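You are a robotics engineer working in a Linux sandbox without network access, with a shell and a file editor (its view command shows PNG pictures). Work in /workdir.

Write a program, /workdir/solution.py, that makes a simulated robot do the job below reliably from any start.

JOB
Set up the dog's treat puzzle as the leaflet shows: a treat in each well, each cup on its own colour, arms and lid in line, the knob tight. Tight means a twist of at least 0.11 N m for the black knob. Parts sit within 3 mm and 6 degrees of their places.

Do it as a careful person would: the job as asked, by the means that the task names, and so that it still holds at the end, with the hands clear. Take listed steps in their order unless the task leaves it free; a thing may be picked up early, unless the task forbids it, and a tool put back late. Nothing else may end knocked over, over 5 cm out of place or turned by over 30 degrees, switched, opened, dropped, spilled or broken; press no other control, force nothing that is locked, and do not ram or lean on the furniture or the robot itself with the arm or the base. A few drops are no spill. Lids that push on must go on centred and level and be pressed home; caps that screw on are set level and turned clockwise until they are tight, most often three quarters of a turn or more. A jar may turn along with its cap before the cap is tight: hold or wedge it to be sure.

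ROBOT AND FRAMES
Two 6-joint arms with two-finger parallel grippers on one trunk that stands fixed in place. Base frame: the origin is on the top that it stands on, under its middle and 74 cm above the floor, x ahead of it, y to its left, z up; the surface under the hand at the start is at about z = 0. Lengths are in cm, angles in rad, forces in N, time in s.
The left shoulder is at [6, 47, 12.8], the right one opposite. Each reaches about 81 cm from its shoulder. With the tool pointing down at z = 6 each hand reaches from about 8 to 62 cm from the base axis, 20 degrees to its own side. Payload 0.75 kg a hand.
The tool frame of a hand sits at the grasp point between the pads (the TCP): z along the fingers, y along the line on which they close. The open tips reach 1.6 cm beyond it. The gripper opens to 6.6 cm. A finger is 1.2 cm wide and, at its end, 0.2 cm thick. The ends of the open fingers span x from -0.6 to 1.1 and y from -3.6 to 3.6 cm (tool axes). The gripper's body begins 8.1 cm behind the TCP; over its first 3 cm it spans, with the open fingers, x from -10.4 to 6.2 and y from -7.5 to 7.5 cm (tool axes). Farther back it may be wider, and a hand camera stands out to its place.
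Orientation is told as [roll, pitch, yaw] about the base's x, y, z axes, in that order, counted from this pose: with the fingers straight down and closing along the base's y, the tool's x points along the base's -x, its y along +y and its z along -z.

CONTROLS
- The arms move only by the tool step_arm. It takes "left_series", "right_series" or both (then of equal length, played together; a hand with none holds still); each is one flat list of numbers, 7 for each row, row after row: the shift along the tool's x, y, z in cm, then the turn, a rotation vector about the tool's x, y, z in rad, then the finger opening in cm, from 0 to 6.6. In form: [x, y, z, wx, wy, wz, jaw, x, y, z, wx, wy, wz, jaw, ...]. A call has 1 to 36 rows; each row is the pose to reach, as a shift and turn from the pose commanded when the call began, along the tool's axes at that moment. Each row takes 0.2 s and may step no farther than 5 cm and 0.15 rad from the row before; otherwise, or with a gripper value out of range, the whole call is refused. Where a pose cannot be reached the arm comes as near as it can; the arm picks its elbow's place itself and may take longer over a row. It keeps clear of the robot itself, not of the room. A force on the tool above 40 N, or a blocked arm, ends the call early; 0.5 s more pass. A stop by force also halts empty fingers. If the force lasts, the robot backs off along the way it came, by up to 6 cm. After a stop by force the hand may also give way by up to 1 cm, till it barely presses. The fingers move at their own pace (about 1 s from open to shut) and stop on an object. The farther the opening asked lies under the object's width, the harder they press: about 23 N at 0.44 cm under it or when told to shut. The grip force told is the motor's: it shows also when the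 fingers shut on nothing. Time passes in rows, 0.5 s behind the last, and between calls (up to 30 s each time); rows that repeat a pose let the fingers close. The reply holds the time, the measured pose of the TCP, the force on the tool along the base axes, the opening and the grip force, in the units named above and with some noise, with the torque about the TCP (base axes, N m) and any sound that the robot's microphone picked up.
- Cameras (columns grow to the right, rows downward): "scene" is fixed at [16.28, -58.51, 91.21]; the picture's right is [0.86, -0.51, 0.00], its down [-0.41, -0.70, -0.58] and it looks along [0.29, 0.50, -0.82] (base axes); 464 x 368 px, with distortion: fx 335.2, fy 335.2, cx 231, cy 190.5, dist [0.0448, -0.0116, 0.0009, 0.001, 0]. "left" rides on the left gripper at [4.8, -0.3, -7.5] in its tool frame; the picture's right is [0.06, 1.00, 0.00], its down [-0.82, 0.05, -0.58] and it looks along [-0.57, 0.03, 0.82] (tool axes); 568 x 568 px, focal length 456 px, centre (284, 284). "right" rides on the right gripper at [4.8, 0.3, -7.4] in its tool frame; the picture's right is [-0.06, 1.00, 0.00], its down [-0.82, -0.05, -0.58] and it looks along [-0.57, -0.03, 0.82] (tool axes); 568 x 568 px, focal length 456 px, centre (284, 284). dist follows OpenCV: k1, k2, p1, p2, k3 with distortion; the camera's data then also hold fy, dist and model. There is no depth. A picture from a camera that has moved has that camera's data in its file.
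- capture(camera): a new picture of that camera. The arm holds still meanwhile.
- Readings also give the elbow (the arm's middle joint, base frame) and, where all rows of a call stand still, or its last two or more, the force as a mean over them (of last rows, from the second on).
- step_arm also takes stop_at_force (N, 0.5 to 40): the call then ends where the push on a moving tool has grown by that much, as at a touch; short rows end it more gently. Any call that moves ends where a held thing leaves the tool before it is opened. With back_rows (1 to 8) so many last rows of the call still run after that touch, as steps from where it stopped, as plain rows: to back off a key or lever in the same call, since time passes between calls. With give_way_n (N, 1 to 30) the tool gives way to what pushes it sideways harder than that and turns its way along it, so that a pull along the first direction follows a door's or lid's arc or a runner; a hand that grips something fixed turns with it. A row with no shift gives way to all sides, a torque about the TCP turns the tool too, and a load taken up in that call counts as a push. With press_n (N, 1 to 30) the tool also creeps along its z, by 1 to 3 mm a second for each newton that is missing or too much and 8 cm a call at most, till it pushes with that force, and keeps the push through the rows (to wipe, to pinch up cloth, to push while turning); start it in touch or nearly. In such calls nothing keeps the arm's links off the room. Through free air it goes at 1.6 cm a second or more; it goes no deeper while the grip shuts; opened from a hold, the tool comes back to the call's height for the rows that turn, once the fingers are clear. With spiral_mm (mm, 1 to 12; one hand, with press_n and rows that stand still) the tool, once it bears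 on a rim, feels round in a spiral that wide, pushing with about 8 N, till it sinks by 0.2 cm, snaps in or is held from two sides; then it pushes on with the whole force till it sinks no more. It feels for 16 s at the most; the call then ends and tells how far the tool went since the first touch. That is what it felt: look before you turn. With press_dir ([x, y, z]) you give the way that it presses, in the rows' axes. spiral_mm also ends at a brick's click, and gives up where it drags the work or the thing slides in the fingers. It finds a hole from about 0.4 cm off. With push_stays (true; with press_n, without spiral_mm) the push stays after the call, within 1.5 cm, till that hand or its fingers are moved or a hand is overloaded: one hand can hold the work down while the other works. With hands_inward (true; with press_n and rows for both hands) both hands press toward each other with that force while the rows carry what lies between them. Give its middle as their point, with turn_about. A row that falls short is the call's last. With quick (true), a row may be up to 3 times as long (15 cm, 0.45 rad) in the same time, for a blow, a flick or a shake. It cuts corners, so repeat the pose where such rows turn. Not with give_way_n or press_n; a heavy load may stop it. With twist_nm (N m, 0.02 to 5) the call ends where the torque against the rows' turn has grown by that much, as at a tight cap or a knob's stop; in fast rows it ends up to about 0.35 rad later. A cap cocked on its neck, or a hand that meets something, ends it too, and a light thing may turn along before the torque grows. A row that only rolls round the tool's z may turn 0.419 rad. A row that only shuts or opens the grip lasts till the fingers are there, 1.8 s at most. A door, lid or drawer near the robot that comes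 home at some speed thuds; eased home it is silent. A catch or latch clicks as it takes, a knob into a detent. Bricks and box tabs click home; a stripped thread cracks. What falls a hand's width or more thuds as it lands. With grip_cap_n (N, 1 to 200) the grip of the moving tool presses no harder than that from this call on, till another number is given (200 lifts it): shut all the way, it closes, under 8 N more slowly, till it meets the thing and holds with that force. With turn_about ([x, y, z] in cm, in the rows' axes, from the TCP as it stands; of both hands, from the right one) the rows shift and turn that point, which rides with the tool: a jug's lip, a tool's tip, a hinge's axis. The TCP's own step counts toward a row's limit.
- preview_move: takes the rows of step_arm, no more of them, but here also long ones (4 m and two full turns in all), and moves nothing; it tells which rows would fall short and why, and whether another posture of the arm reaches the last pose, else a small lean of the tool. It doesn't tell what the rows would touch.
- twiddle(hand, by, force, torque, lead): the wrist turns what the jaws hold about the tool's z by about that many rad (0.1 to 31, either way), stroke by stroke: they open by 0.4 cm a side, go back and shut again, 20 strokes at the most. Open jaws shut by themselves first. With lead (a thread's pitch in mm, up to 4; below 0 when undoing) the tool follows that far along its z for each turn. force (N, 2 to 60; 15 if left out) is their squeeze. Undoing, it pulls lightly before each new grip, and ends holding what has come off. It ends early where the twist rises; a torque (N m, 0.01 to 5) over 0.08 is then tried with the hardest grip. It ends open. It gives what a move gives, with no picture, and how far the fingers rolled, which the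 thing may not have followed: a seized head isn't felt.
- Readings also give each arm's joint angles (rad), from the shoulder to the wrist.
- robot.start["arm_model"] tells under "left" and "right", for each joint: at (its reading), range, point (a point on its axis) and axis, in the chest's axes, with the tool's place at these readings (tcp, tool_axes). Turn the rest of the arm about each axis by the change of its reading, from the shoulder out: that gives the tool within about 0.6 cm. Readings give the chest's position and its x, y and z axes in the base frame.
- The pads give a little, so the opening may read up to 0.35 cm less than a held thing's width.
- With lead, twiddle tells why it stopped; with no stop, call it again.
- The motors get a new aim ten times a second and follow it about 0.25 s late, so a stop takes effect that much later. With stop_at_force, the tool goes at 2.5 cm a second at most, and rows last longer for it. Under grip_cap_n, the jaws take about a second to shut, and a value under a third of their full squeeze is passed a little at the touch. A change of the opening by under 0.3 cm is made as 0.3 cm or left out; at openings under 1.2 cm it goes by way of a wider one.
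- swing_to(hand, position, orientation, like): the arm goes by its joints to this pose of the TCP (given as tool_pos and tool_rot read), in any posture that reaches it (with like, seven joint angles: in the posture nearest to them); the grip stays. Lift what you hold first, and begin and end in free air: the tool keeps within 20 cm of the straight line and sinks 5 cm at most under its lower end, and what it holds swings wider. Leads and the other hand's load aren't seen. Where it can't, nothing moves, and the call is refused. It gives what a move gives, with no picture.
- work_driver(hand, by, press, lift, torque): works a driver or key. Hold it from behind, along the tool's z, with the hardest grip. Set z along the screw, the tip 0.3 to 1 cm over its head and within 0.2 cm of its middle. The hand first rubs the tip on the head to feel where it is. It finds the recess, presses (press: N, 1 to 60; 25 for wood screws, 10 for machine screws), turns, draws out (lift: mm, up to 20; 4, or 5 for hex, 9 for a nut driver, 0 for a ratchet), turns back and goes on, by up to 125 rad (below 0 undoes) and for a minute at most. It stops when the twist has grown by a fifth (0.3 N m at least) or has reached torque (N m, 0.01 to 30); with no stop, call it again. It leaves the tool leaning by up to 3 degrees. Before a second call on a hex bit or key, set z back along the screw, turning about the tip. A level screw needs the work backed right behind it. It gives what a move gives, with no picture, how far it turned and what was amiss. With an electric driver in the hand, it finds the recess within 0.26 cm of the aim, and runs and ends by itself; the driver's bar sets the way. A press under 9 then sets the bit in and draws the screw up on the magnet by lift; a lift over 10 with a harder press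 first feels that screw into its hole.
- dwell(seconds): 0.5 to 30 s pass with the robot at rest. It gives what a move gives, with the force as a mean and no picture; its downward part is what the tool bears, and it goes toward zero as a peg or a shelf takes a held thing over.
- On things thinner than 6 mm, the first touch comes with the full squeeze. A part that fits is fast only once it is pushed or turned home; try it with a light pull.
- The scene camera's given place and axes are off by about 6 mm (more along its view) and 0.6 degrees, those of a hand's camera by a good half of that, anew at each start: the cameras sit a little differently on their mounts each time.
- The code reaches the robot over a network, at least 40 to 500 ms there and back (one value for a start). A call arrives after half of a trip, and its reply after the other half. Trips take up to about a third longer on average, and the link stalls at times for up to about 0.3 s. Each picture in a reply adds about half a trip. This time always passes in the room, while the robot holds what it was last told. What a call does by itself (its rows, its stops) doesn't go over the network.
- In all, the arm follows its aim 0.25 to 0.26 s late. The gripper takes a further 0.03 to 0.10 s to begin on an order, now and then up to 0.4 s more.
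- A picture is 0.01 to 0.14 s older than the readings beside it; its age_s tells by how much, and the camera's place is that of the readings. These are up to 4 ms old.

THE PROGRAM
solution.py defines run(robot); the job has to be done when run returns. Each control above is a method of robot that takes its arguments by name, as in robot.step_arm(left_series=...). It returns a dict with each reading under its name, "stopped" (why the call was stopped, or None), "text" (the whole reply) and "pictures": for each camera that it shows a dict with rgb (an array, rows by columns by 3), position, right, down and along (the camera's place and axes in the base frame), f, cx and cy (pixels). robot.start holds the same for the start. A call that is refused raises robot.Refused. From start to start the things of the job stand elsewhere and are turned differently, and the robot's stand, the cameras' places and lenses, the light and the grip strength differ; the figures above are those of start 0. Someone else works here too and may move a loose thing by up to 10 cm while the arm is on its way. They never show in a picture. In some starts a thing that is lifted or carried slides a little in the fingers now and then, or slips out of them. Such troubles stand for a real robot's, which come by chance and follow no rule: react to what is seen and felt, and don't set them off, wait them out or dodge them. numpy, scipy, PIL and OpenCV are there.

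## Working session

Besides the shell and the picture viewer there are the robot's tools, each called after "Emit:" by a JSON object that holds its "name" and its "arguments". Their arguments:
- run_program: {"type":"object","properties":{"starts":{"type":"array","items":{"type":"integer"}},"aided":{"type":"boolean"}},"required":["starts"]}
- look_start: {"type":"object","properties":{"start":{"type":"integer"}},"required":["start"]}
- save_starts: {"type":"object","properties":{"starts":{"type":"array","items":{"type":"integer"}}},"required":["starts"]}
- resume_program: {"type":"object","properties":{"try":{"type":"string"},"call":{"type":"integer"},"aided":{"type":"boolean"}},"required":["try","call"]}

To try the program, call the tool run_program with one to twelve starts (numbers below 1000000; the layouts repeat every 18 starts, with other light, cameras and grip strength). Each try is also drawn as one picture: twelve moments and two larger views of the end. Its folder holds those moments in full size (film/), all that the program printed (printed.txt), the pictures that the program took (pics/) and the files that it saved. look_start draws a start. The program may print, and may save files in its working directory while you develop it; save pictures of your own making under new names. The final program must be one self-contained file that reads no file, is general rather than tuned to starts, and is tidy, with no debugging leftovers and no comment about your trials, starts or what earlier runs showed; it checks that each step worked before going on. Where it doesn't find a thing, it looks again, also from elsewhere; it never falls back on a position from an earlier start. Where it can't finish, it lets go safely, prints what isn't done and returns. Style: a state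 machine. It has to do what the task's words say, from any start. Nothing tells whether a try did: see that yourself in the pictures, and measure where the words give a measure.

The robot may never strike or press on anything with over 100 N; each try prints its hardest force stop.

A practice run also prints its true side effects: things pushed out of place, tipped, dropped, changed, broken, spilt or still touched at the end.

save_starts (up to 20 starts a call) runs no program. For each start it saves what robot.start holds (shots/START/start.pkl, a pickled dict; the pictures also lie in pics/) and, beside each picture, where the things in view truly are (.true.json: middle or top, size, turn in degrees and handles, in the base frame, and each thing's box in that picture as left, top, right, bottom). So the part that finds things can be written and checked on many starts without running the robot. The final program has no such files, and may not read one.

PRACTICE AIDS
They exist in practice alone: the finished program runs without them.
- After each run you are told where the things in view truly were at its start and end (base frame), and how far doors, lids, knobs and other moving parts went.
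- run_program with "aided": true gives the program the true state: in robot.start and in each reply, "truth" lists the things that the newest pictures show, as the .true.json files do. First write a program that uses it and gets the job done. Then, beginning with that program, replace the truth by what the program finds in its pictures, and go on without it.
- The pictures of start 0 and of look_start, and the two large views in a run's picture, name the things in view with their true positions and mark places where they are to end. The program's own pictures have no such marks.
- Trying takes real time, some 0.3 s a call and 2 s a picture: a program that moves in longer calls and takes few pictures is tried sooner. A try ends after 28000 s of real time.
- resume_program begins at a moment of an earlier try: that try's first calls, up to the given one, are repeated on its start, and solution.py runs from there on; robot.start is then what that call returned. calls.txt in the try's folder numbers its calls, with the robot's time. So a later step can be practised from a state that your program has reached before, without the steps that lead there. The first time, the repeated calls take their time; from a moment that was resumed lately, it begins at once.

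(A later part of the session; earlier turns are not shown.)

View /workdir/runs/045_start183/film.png

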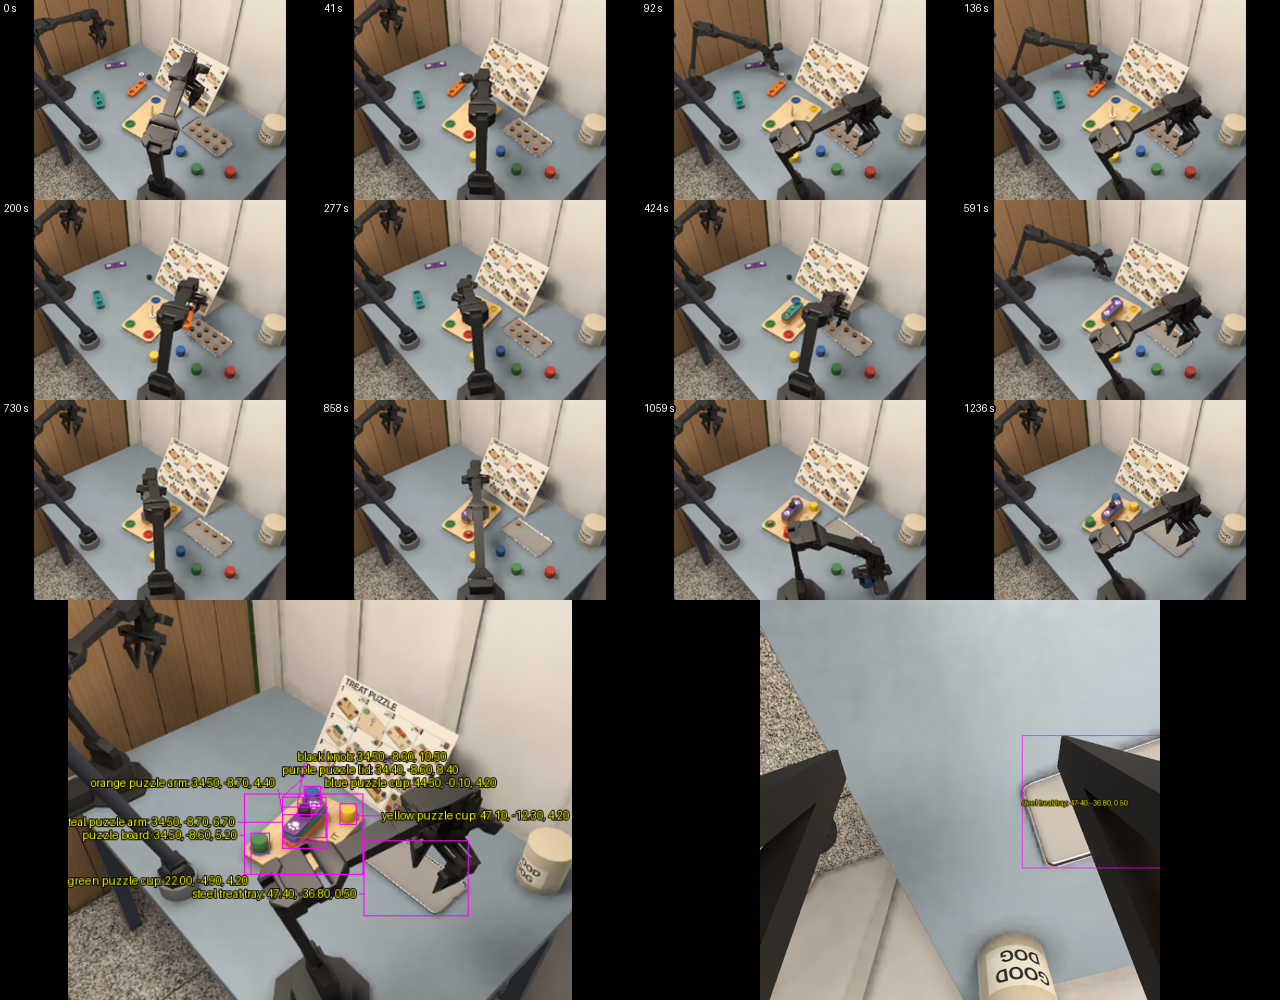

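```bash
cd /workdir && wc -l src/*.py && head -c 6000 runs/045_start180/log.txt; ls runs/045_start180 | head -20; grep -n "inspect red cup" runs/045_start183/log.txt | tail -3
```

```text
    99 src/a_head.py
   161 src/b_parts.py
   362 src/c_vision.py
   188 src/d_arm.py
   255 src/e_hand.py
   310 src/f_scene.py
   115 src/g_rig.py
   689 src/h_job.py
  2179 total
   0 SURVEY  
  13   camera left True [0.87 0.99 1.14] [0.03 0.08 0.04] [-0.08  0.01 -0.56]
  13   board left FAIL None  [0. 0.] 0.0
  13   board left FAIL None  [0. 0.] 0.0
  13   board left FAIL None  [0. 0.] 0.0
  13   board left OK seen 0.53 match 0.92 tw [ 1.21  3.46 -1.28] [-5.6  1.9 -1.3] slack 0.066 [41.9  -0.17] -85.5
  13   board left OK seen 0.39 match 0.88 tw [1.03 0.52 0.14] [-0.6 -0.  -0.7] slack 0.067 [42.71 -0.85] -85.2
  24   camera right True [0.91 1.   1.09] [ 0.21 -0.11  0.44] [ 0.18 -0.23  0.08]
  24   board right OK seen 0.00 match 0.00 tw [0. 0. 0.] [0. 0. 0.] slack 1000.000 [42.71 -0.85] -85.2
  24   board right OK seen 0.00 match 0.00 tw [0. 0. 0.] [0. 0. 0.] slack 1000.000 [42.71 -0.85] -85.2
  24   board right FAIL seen 0.32 match 0.70 tw [-1.78 -1.63  0.2 ] [0.4 0.1 2.5] slack 0.195 [42.71 -0.85] -85.2
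  24   board right OK seen 0.79 match 1.00 tw [ 1.46 -3.07 -0.5 ] [2.8 0.8 2.6] slack 0.040 [39.68 -3.23] -88.9
  24   board right OK seen 0.56 match 1.00 tw [-0.06  0.23  0.03] [-0.2 -0.1  0. ] slack 0.054 [39.53 -3.3 ] -89.1
  24 CALIBRATE  
  26   board right OK seen 0.63 match 1.00 tw [ 0.23 -0.33  0.06] [-0.1  0.2  0.1] slack 0.010 [39.4  -3.41] -89.2
  28   board right OK seen 0.46 match 0.96 tw [-0.03  0.13  0.07] [ 0.  -0.  -0.2] slack 0.014 [39.41 -3.36] -89.3
  31   board right OK seen 0.62 match 1.00 tw [ 0.1  -0.01  0.03] [0.1 0.2 0.2] slack 0.009 [39.45 -3.35] -89.2
  33   board right OK seen 0.81 match 0.95 tw [ 0.02 -0.01  0.  ] [-0.  -0.1  0. ] slack 0.008 [39.47 -3.37] -89.1
  35   board right OK seen 0.63 match 1.00 tw [-0.01 -0.01  0.01] [ 0.  0. -0.] slack 0.011 [39.46 -3.37] -89.2
  38   board left OK seen 0.73 match 0.91 tw [-1.53 -0.7  -0.29] [ 1.2  0.3 -0.4] slack 0.010 [37.99 -3.93] -89.6
  40   board left OK seen 0.27 match 1.00 tw [-0.46 -0.09  0.16] [0.3 0.  0.1] slack 0.013 [38.24 -3.77] -89.8
  43   board left OK seen 0.77 match 0.91 tw [ 0.16 -0.01 -0.17] [0.  0.  0.3] slack 0.011 [38.49 -3.67] -89.7
  45   board left OK seen 0.65 match 0.97 tw [0.02 0.06 0.21] [ 0.6 -0.1 -0.3] slack 0.010 [38.9 -3.5] -90.1
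  47   board left OK seen 0.73 match 1.00 tw [ 0.09 -0.06 -0.06] [ 0.1 -0.   0.2] slack 0.012 [38.93 -3.53] -89.9
  47 SURVEY  
  59   camera left True [0.87 0.99 1.14] [0.02 0.08 0.03] [-0.08 -0.   -0.56]
  59   board left OK seen 0.00 match 0.00 tw [0. 0. 0.] [0. 0. 0.] slack 1000.000 [38.93 -3.53] -89.9
  59   board left OK seen 0.00 match 0.00 tw [0. 0. 0.] [0. 0. 0.] slack 1000.000 [38.93 -3.53] -89.9
  59   board left OK seen 0.23 match 1.00 tw [ 0.3  -0.38 -0.21] [0.7 0.3 0.4] slack 0.330 [39.11 -3.37] -90.0
  59   board left OK seen 0.70 match 0.65 tw [-1.11 -0.97 -2.  ] [-0.5 -2.2  1.5] slack 0.065 [39.11 -3.37] -90.0
  59   board left OK seen 0.34 match 0.82 tw [0.45 0.11 0.2 ] [-0.4  0.2 -0.3] slack 0.077 [39.21 -3.44] -90.1
  70   camera right True [0.91 1.   1.09] [ 0.21 -0.11  0.44] [ 0.16 -0.22  0.07]
  70   board right OK seen 0.00 match 0.00 tw [0. 0. 0.] [0. 0. 0.] slack 1000.000 [39.21 -3.44] -90.1
  70   board right OK seen 0.00 match 0.00 tw [0. 0. 0.] [0. 0. 0.] slack 1000.000 [39.21 -3.44] -90.1
  70   board right OK seen 0.34 match 1.00 tw [0.27 0.43 0.32] [-0.7 -0.2 -0.5] slack 0.085 [39.45 -3.42] -89.9
  70   board right OK seen 0.87 match 1.00 tw [ 0.27 -0.28 -0.09] [ 0.1 -0.1  0.6] slack 0.032 [39.55 -3.43] -89.5
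  70   board right OK seen 0.42 match 1.00 tw [ 0.01  0.23 -0.07] [-0.3 -0.3  0.1] slack 0.149 [39.56 -3.42] -89.5
  70 CALIBRATE  
  72   board right OK seen 0.62 match 1.00 tw [ 0.11 -0.2   0.01] [0.  0.2 0.2] slack 0.011 [39.55 -3.51] -89.4
  74   board right OK seen 0.46 match 0.97 tw [-0.01  0.06  0.03] [-0.1 -0.  -0. ] slack 0.014 [39.55 -3.5 ] -89.4
  77   board right OK seen 0.62 match 1.00 tw [ 0.11 -0.04  0.04] [ 0.1 -0.   0.1] slack 0.009 [39.6  -3.49] -89.3
  79   board right OK seen 0.81 match 0.94 tw [-0.07 -0.02 -0.04] [ 0.1 -0.1  0. ] slack 0.008 [39.57 -3.5 ] -89.3
  81   board right OK seen 0.64 match 1.00 tw [ 0.01 -0.03  0.  ] [0.  0.1 0. ] slack 0.011 [39.56 -3.51] -89.3
  85   board left OK seen 0.76 match 1.00 tw [-0.2   0.2  -0.03] [ 0.2  0.1 -0.4] slack 0.009 [39.43 -3.3 ] -89.4
  87   board left OK seen 0.29 match 1.00 tw [-0.01 -0.11  0.09] [0.1 0.1 0. ] slack 0.017 [39.42 -3.35] -89.5
  90   board left OK seen 0.79 match 0.85 tw [ 0.01  0.07 -0.11] [-0.2 -0.2  0. ] slack 0.011 [39.46 -3.33] -89.5
  92   board left OK seen 0.68 match 1.00 tw [ 0.02 -0.06 -0.  ] [ 0.1  0.1 -0.1] slack 0.009 [39.46 -3.37] -89.5
  94   board left OK seen 0.72 match 1.00 tw [ 0.06  0.06 -0.06] [0.1 0.2 0.1] slack 0.013 [39.48 -3.34] -89.5
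  94 TAKE_STOCK  
  94   stock [('blue cup', [20.0, -31.6, -0.0]), ('green cup', [30.7, -29.0, -0.0]), ('treat', [43.5, -44.4, 0.4]), ('treat', [43.4, -38.7, 0.4]), ('red cup', [18.3, -11.2, -0.0]), ('treat', [43.0, -33.8, 0.4]), ('orange arm', [21.2, 20.0, 0.2]), ('treat', [43.1, -28.5, 0.4]), ('treat', [49.4, -44.3, 0.4]), ('treat', [49.2, -38.6, 0.4]), ('treat', [48.4, -33.6, 0.4]), ('treat', [48.6, -27.8, 0.4]), ('lid', [50.9, 37.2, 0.1]), ('treat', [21.2, 24.5, 0.4]), ('teal arm', [32.1, 25.7, 0.0]), ('treat', [21.0, 14.4, 0.4]), ('knob', [53.4, 6.1, 0.0]), ('yellow cup', [70.2, -34.1, -0.0]), ('spacer', [41.2, -40.9, -0.0])] 5402
  94 NEXT_STEP  
  94 LOCATE knob on the post 
  94 PLAN  
  94 APPROACH  right yaw 0.84 tilt 0.70 along 0.0 cost 1.99 spot [ 26. -63.   0.]
  99   refit knob seen 1.00 match 0.98 tw [ 0.29 -0.79  0.02] [ 0. -0.  0.]
  99 GRASP  
 100     nudge z 4.13 miss [-0.17  0.1  -0.02] ang 0.6 
 101   refit knob seen 0.97 match 0.98 tw [ 0.03  0.04 -0.01] [ 0. -0.  0.]
 102     nudge z 3.41 miss [-0.08  0.01  0.2 ] ang 0.8 
 102   settle n=1 [-0.08  0.01  0.2 ] bias [ -3.   1.  11.   6. -13.   1.]
 103     nudge z 1.91 miss [-0.09  0.01 -0.02] ang 0.8 
 104     nudge z 1.31 miss [-0.11 -0.01 -0.07] ang 0.7 
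 104   settle n=1 [-0.11 -0.01 -0.07] bias [ -3.  -1.  15.   8. -16.  -4.]
 105   jaw (15.0,) 3.19 calls 1 tips 0.84
 107   lcalls.txt
film
film.png
log.pkl
log.txt
pics
printed.txt
solution.py
817: 574   inspect red cup seen 0.32 match 1.00 off [-0.01  0.04 -0.12] yaw 46.7 +-5.6
1026: 719   inspect red cup seen 0.27 match 1.00 off [-0.01  0.03 -0.04] yaw -0.0 +-7.5
```

```bash
cd /workdir && cat src/c_vision.py
```

```text
# ---------------------------------------------------------------- vision

TABLE_TINT = np.array([0.80, 0.91, 1.0])


def sample(image, uv, how=cv2.INTER_LINEAR):
    """Image values at an array of pixels that has two or three axes."""
    grid = np.asarray(uv, np.float32)
    if grid.ndim == 2:
        return sample(image, grid[:, None], how)[:, 0]
    return cv2.remap(image, grid, None, how, borderMode=cv2.BORDER_REPLICATE)


def table_gains(pictures):
    """White balance that gives the table, which fills most of these pictures, its own tint."""
    pixels = np.vstack([p["rgb"][:300:4, 120:450:4].reshape(-1, 3) for p in pictures]).astype(float)
    pixels = pixels[(pixels.min(1) > 70) & (pixels.max(1) < 245)]
    gains = TABLE_TINT / np.median(pixels / pixels[:, 2:], axis=0)
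    return gains / gains.mean()


def colour_masks(image):
    """Which pixels may belong to each colour of thing; glare makes all of them paler."""
    soft = cv2.GaussianBlur(image, (0, 0), 0.8)
    h, s, v = cv2.split(cv2.cvtColor(soft, cv2.COLOR_RGB2HSV))
    warmth = (soft[..., 0] + 1) / (soft[..., 2] + 1)
    table = (h > 185) & (h < 240) & (warmth < 0.94) & (s < 0.37) & (v > 45)
    bright = np.percentile(v, 80)
    level = np.median(v[table & (v > 0.5 * bright)]) if np.mean(table & (v > 0.5 * bright)) > 0.03 else 0.8 * bright
    lit = v > 28
    return {
        "table": table & (v > 0.42 * level),
        "red": lit & ((h < 15) | (h > 340)) & (s > np.where(v > 200, 0.22, 0.36)),
        "orange": lit & (h > 6) & (h < np.where(v > 225, 46, 36)) & (s > np.interp(h, [29, 35], [0.3, 0.38])),
        "brown": lit & (h > 8) & (h < 36) & (s > 0.33),
        "wood": ((h > 22) & (h < 70) & (s > 0.14) & (v > 0.4 * level)) | ((warmth > 0.99) & (s < 0.2) & (v > 200)),
        "yellow": lit & (h > 39) & (h < 68) & (s > np.interp(h, [42, 50, 57], [0.55, 0.38, 0.27])),
        "green": lit & (h > 90) & (h < 160) & (s > 0.2),
        "teal": lit & (h > 160) & (h < 194) & (s > 0.2),
        "blue": lit & (h > 202) & (h < 235) & (s > 0.39),
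        "purple": lit & (h > 250) & (h < 305) & (s > 0.17),
        "pale": (warmth > np.where(v > 225, 0.915, 0.95)) & (s < 0.22) & (v > 0.75 * level),
        "dark": (v < 0.25 * level) | ((v < 0.58 * level) & (s < 0.2)),
    }


class View:
    """A picture with the poses of its camera and of the tool that carries it."""

    def __init__(self, picture, gains, reading, tool, camera):
        self.reading, self.tool, self.camera = reading, tool, camera
        self.image = np.minimum(picture["rgb"] * gains, 255 * gains.min()).astype(np.float32)
        self.focal = picture["f"]
        self.centre = np.array([picture["cx"], picture["cy"]]) - 0.5
        self.size = np.array(self.image.shape[1::-1])
        self.masks = {name: mask.astype(np.float32) for name, mask in colour_masks(self.image).items()}
        self.hidden = np.zeros(self.image.shape[:2], np.uint8)

    def project(self, points):
        q = (points - self.camera[0]) @ self.camera[1]
        return q[..., :2] / np.maximum(q[..., 2:], 0.5) * self.focal + self.centre

    def on_plane(self, uv, z):
        rays = np.c_[(uv - self.centre) / self.focal, np.ones(len(uv))] @ self.camera[1].T
        return self.camera[0] + rays * ((z - self.camera[0][2]) / np.minimum(rays[:, 2:], -0.05))

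    def cover(self, points, margin=0, onto=None):
        """Mask of the convex body with these points."""
        mask = np.zeros_like(self.hidden) if onto is None else onto
        hull = cv2.convexHull(np.clip(self.project(points), -8000, 8000).round().astype(np.int32))
        cv2.fillConvexPoly(mask, hull, 1)
        if margin:
            cv2.polylines(mask, [hull], True, 1, 2 * margin)
        return mask

    def hide_fingers(self, opening):
        for side in (-1, 1):
            edge = finger_edge(opening, side)
            far = np.vstack([edge[0] + 0.95 * (edge[0] - edge[1]), edge[4] + 1.6 * (edge[4] - edge[3])])
            self.cover(apply(self.tool, np.vstack([edge, far, far + [0.0, 3.0 * side, 0.0]])), 4, self.hidden)

    def shows(self, uv, hidden=None):
        inside = np.all((uv > 1) & (uv < self.size - 2), axis=-1)
        return inside & (sample(self.hidden if hidden is None else hidden, uv, cv2.INTER_NEAREST) == 0)

    def jacobian(self, points, normals, pivot):
        """How points move along picture normals when they are shifted, and turned about a pivot."""
        q = (points - self.camera[0]) @ self.camera[1]
        g = np.c_[normals, -(normals * q[:, :2]).sum(1) / q[:, 2]] * (self.focal / q[:, 2:])
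        g = g @ self.camera[1].T
        return np.c_[g, np.cross(points - pivot, g)]


def loop_edges(view, loop, count):
    """Even samples of a closed convex loop of points, with outward normals in the picture."""
    loop = np.vstack([loop, loop[:1]])
    along = np.r_[0.0, np.cumsum(norm(np.diff(loop, axis=0), axis=1))]
    at = (np.arange(count) + 0.5) / count * along[-1]
    points, ahead = (np.column_stack([np.interp(t, along, c) for c in loop.T]) for t in (at, at + 1e-3))
    front = (points - view.camera[0]) @ view.camera[1][:, 2] > 1.5
    uv = view.project(points)
    step = view.project(ahead) - uv
    normals = np.c_[step[:, 1], -step[:, 0]] / (norm(step, axis=1, keepdims=True) + 1e-12)
    normals *= np.sign(((uv - uv.mean(0)) * normals).sum(1))[:, None]
    return points[front], normals[front]


def model_edges(view, shape, pose):
    """Groups (points, normals, colour inside or None, is the outline) that the thing should show."""
    body = apply(pose, shape.hull if shape.outline is None else shape.outline)
    hull = cv2.convexHull(view.project(body).astype(np.float32), returnPoints=False)[:, 0]
    points, normals = loop_edges(view, body[hull], 60 if shape.is_round else 140)
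    if shape.spots:
        top = points[:, 2] > pose[0][2] + 0.8 * shape.height
        points, normals = points[top], normals[top]
    groups = [(points, normals, shape.colour, True)]
    for x, radius in shape.holes:
        groups.append((*loop_edges(view, apply(pose, circle(radius, shape.height, x)), 36), None, False))
    for x, y, colour in shape.spots:
        groups.append((*loop_edges(view, apply(pose, circle(SPOT_RADIUS, shape.height, x, y)), 48), colour, False))
    return [group for group in groups if len(group[0])]


def edge_offsets(view, uv, normals, colour, reach, is_fine, hidden):
    """Where the edge lies along each normal: (offset in pixels, is in view, was found)."""
    steps = np.linspace(-reach, reach, 4 * int(reach) + 1)
    line = uv[:, None] + steps[None, :, None] * normals[:, None]
    seen = view.shows(line, hidden).all(1)
    if colour is not None:
        share = sample(view.masks[colour], line)
        starts, ends = share[:, :3].max(1) > 0.5, share[:, -2:].max(1) < 0.5
    if colour is None or is_fine:
        profile = sample(view.image, line)
        inner, outer = profile[:, :2].mean(1), profile[:, -2:].mean(1)
        contrast, is_glaring = inner - outer, False
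        if colour not in (None, "pale", "dark"):    # blind to shadows on the ground
            contrast -= outer * ((contrast * outer).sum(1) / ((outer ** 2).sum(1) + 1))[:, None]
            is_glaring = inner.min(1) > 160
        size = norm(contrast, axis=1)
        share = np.clip(np.einsum("nsc,nc->ns", profile - outer[:, None], contrast) / (size[:, None] ** 2 + 1e-6), 0, 1)
        found = size > (22 if colour is None else np.select([starts & ends, starts | is_glaring], [8, 15], 40))
    else:
        share, found = np.maximum.accumulate(share[:, ::-1], axis=1)[:, ::-1], starts & ends
    return (share.mean(1) - 0.5) * (2 * reach + 0.5), seen, seen & found


@dataclass
class Fit:
    shape: Shape
    pose: tuple
    twist: np.ndarray           # shift and turn from the guess, about the pivot
    information: np.ndarray     # of the twist, from the picture alone
    seen: float                 # share of the model's edges that is in view
    match: float                # share of those that the picture bears out

    def slack(self, lever):
        """How far the picture leaves a thing open to slide or, at a lever, to turn on its plane."""
        scale = np.array([1.0, 1.0, 1 / lever])
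        planar = self.information[np.ix_([0, 1, 5], [0, 1, 5])] * np.outer(scale, scale)
        return max(np.linalg.eigvalsh(planar)[0], 1e-6) ** -0.5


def fit_shape(view, shape, guess, spread, reach=14, axes=np.eye(3), pivot=None, hidden=None):
    """Moves a shape from a guessed pose onto its edges in the picture.

    spread holds the expected errors of the guess: three shifts and three turns along axes.
    """
    pivot = guess[0] if pivot is None else pivot
    basis = np.kron(np.eye(2), axes)
    prior = np.diag(np.r_[np.zeros(6), 1 / 0.4 ** 2])
    prior[:6, :6] = basis @ np.diag(1 / np.square(spread)) @ basis.T
    state, pose = np.zeros(7), guess    # the seventh is how much the outline is blurred outward
    rough = round(shape.roughness * view.focal / norm(guess[0] + shape.height * UP - view.camera[0]))
    if shape.colour is None:
        reach = min(reach, 0.3 * np.ptp(view.project(apply(guess, shape.hull)), axis=0).min())
    for window in [r for r in (28, 20, 14, 14, 9, 6, 4) if r <= reach] + [4, 3, 3]:
        is_fine, window = window < 5, window + rough
        rows, offsets, seen, found = [], [], [], []
        for points, normals, colour, is_outline in model_edges(view, shape, pose):
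            uv = view.project(points)
            if colour is None and window > max(6, 0.3 * np.ptp(uv, axis=0).min()):
                continue
            offset, in_view, ok = edge_offsets(view, uv, normals, colour, window, is_fine, hidden)
            rows.append(np.c_[view.jacobian(points, normals, pivot + state[:3]), np.full(len(points), is_outline)])
            offsets.append(offset - state[6] * is_outline)
            seen.append(in_view)
            found.append(ok)
        if not rows:
            return Fit(shape, guess, np.zeros(6), np.zeros((6, 6)), 0.0, 0.0)
        rows, offsets, seen, found = map(np.concatenate, (rows, offsets, seen, found))
        step, noise = np.zeros(7), max(1.0, window / 5, rough)
        for scale in (window, window / 2, window / 4, window / 4):
            weights = found / (1 + ((offsets - rows @ step) / (scale + rough)) ** 2) / noise ** 2
            information = rows.T @ (rows * weights[:, None])
            step = np.linalg.solve(information + prior, rows.T @ (weights * offsets) - prior @ state)
        state += step
        turn = rexp(state[3:6])
        pose = pivot + state[:3] + turn @ (guess[0] - pivot), turn @ guess[1]
    good = found & (np.abs(offsets - rows @ step) < 1.3 + rough)
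    information = information[:6, :6] - np.outer(information[:6, 6], information[6, :6]) / (information + prior)[6, 6]
    return Fit(shape, pose, state[:6], information, seen.mean(), good.sum() / max(seen.sum(), 1))


def blobs(view, colour, z, least_area, hidden):
    """Patches of a colour, each as points on the plane at height z, with its area there."""
    mask = cv2.morphologyEx(np.uint8(view.masks[colour] * (hidden == 0)), cv2.MORPH_OPEN, np.ones((3, 3)))
    for contour in cv2.findContours(mask, cv2.RETR_CCOMP, cv2.CHAIN_APPROX_NONE)[0]:
        if len(contour) > 24 and cv2.contourArea(contour, True) < 0:
            rim = np.float32(view.on_plane(contour[:, 0].astype(float), z)[:, :2])
            area = cv2.contourArea(rim)
            if area > least_area and np.abs(rim).max() < 110:
                yield rim, area


def share_of(view, colour, points, hidden=None):
    """Share of those points in view that show a colour; 0 if there are hardly any."""
    uv = view.project(points)
    seen = view.shows(uv, hidden)
    return sample(view.masks[colour], uv)[seen].mean() if seen.sum() >= 4 else 0.0


def share_around(view, colour, shape, pose, hidden):
    """Share of a colour in a band round a thing."""
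    body = apply(pose, shape.hull)
    width = max(2, round(0.5 * view.focal / norm(pose[0] - view.camera[0])))
    band = (view.cover(body, 2 * width) > view.cover(body, width)) & (hidden == 0)
    return view.masks[colour][band].mean() if band.any() else 0.0


def share_within(view, colour, shape, pose, hidden):
    inside = view.cover(apply(pose, shape.hull)) > hidden
    return view.masks[colour][inside].sum() / max(inside.sum(), 1)


def standout(view, fit, hidden):
    """How much more of a part's colour there is within its outline than round it."""
    thing = fit.shape.colour, fit.shape, fit.pose
    return share_within(view, *thing, hidden) - share_around(view, *thing, hidden)


def is_wrong_way_round(view, fit, hidden):
    """Whether a hollow part shows a dark mouth where it should be shut, or the other way round."""
    for end, is_open in fit.shape.ends:
        end = compose(fit.pose, end)
        rings = view.project(np.array([apply(end, circle(radius)) for radius in fit.shape.mouth]))
        seen, sight = view.shows(rings, hidden).all(0), view.camera[0] - end[0]
        if seen.sum() > 12 and sight @ end[1][:, 2] > 0.3 * norm(sight):
            rim, inside = sample(view.image, rings[:, seen]).max(-1)
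            return (np.percentile(inside, 15) < 0.56 * np.median(rim)) != is_open
    return False


def fit_resting(view, shape, guess, slack, hidden, may_lean):
    """Fits a thing at rest that is expected within slack of a pose."""
    reach = view.focal * min(slack, 0.9) / norm(guess[0] - view.camera[0])
    rise, tilt = (0.8 * slack, 0.2 * slack) if may_lean else (0.15, 1e-3)
    spread = [2 * slack, 2 * slack, rise, tilt, tilt, 1e-3 if shape.is_round else 0.3 * slack]
    fit = fit_shape(view, shape, guess, spread, reach, hidden=hidden)
    is_sound = lean(fit.pose[1]) < 0.6 and not is_wrong_way_round(view, fit, hidden)
    return fit if is_sound else replace(fit, match=0.0)


def fit_sunk_treat(view, seat, hidden):
    """Fits the top of a treat in its well: an even brown disc within a gap of another shade."""
    def distinctness(pose):
        rings = [view.project(apply(pose, circle(radius, SUNK_TREAT.height))) for radius in (0.6, 1.05, 1.28)]
        seen = view.shows(np.array(rings), hidden).all(0)
        core, inner, outer = (sample(view.image, ring)[seen] for ring in rings)
        inside, outside = np.minimum(norm([inner - core, outer - core], axis=2) / (norm(core, axis=1) + 1), 0.3)
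        return (outside - inside).sum() / max(seen.sum(), 16)

    guesses = [compose(seat, upright(x, y, 0.0)) for x, y in product(np.linspace(-0.4, 0.4, 9), repeat=2)]
    fit = fit_shape(view, SUNK_TREAT, max(guesses, key=distinctness), [0.2, 0.2, 0.15] + [0.003] * 3, 4, hidden=hidden)
    by_size = fit_shape(view, SUNK_TREAT, fit.pose, [1.0] * 3 + [0.003] * 3, 4, hidden=hidden)
    is_raised = by_size.match > 0.85 and by_size.twist[2] > 0.7
    is_inside = norm((fit.pose[0] - seat[0])[:2]) < 0.6 and not is_raised
    is_brown = share_of(view, "brown", apply(fit.pose, circle(0.7, SUNK_TREAT.height)), hidden) > 0.6
    return fit if is_inside and is_brown and fit.match > 0.8 else replace(fit, match=0.0)


def find_parts(view, name, z, hidden, has_fallen=False):
    """Fits of all parts of a kind that the picture shows at height z; fallen ones may lean or be tipped."""
    shape = SHAPES[name]
    footprint = 4 * shape.half_length * shape.half_width
    level = shape.height * (1.0 if shape.outline is not None else 0.6)
    fits = []
    for rim, area in blobs(view, shape.colour, z + level, 0.3 * footprint, hidden):
        (x, y), (a, b), angle = cv2.minAreaRect(rim)
        if area > 4 * footprint or max(a, b) > 2 * shape.half_length + 3 * shape.height:
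            continue
        yaw, unseen = np.radians(angle + 90 * (b > a)), shape.half_length - max(a, b) / 2
        shifts = (-unseen, 0.0, unseen) if unseen > 0.4 and not shape.is_round else (0.0,)
        guesses = [(shape, upright(x + shift * np.cos(yaw), y + shift * np.sin(yaw), z, yaw)) for shift in shifts]
        guesses += [(other, upright(x, y, z, turn)) for other in TIPPED.get(name, []) if has_fallen
                    for turn in np.arange(1 if other.is_round else 12) * np.pi / 6]
        best, score = None, 0.7 if has_fallen else 0.6
        for may_lean, (posture, guess) in product((False, True)[:1 + has_fallen], guesses):
            doubt = 0.12 * may_lean + 0.04 * posture.is_tipped
            if score < 0.97 - doubt:
                fit = fit_resting(view, posture, guess, 1.0, hidden, may_lean)
                is_likely = fit.seen > (0.65 if doubt else 0.45) and -0.7 < fit.twist[2] < (3.0 if may_lean else 0.7)
                if is_likely and fit.match - doubt > score:
                    best, score = fit, fit.match - doubt
        fits += [best] if best else []
    return fits


def board_spots(view, hidden):
    """The coloured discs on wood: (area, middle, place on the board)."""
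    for colour, place in SPOTS.items():
        for rim, area in blobs(view, colour, BOARD_TOP, 7.0, hidden):
            middle, radius = cv2.minEnclosingCircle(rim)
            if radius < 5.5 and share_of(view, "wood", circle(radius + 0.4, BOARD_TOP, *middle), hidden) > 0.45:
                yield area, np.array(middle), np.array(place)


def guess_board(spots):
    """Board poses that pairs of discs suggest."""
    spots = sorted(spots, key=lambda spot: -spot[0])
    for i, (_, a, place_a) in enumerate(spots):
        for _, b, place_b in spots[:i]:
            apart, true_apart = complex(*(a - b)), complex(*(place_a - place_b))
            if abs(true_apart) > 0 and abs(abs(apart / true_apart) - 1) < 0.2:
                yaw = np.angle(apart / true_apart)
                yield upright(*((a + b) / 2 - rz(yaw)[:2, :2] @ (place_a + place_b) / 2), 0.0, yaw)


def fit_mount(view, opening):
    """The camera's shift and turn on its mount, from the outline of the open fingers; None if unclear.

    The view has the tool frame for its world.
    """
    grey = view.image.max(2)
    home, twist, share = view.camera, np.zeros(6), np.linspace(0.08, 0.92, 16)[:, None]
    prior = np.diag(1 / np.square([0.6] * 3 + [0.006] * 3))
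    for reach in (45, 30, 15, 8, 4, 3, 3):
        view.camera = home[0] + twist[:3], rexp(twist[3:]) @ home[1]
        rows, offsets = [], []
        for side in (-1, 1):
            corners = finger_edge(opening, side)
            for k in (0, 2, 3):
                a, b = corners[k], corners[k + 1]
                points = a + share * (b - a)
                step = np.diff(view.project(np.array([a, b])), axis=0)[0]
                normals = np.tile(side * np.array([-step[1], step[0]]) / norm(step), (len(points), 1))
                steps = np.linspace(-reach, reach, 4 * reach + 1)
                line = view.project(points)[:, None] + steps[None, :, None] * normals[:, None]
                profile = sample(grey, line)
                dark, light = profile[:, :2].mean(1, keepdims=True), profile[:, -2:].mean(1, keepdims=True)
                ok = view.shows(line).all(1) & (dark[:, 0] < 0.55 * light[:, 0]) & (light[:, 0] > 70)
                inside = np.clip((light - profile) / (light - dark + 1e-6), 0, 1)
                inside = inside > 0.5 if reach > 4 else inside
                rows.append(-view.jacobian(points, normals, view.camera[0])[ok])
                offsets.append(((inside.mean(1) - 0.5) * (2 * reach + 0.5))[ok])
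        rows, offsets, step = np.vstack(rows), np.concatenate(offsets), np.zeros(6)
        for scale in (reach, reach / 2, reach / 4):
            weighted = rows.T / (1 + ((offsets - rows @ step) / scale) ** 2)
            step = np.linalg.solve(weighted @ rows + prior, weighted @ offsets - prior @ twist)
        twist += step
    return twist if np.sum(np.abs(offsets - rows @ step) < 1.2) > 55 else None
```

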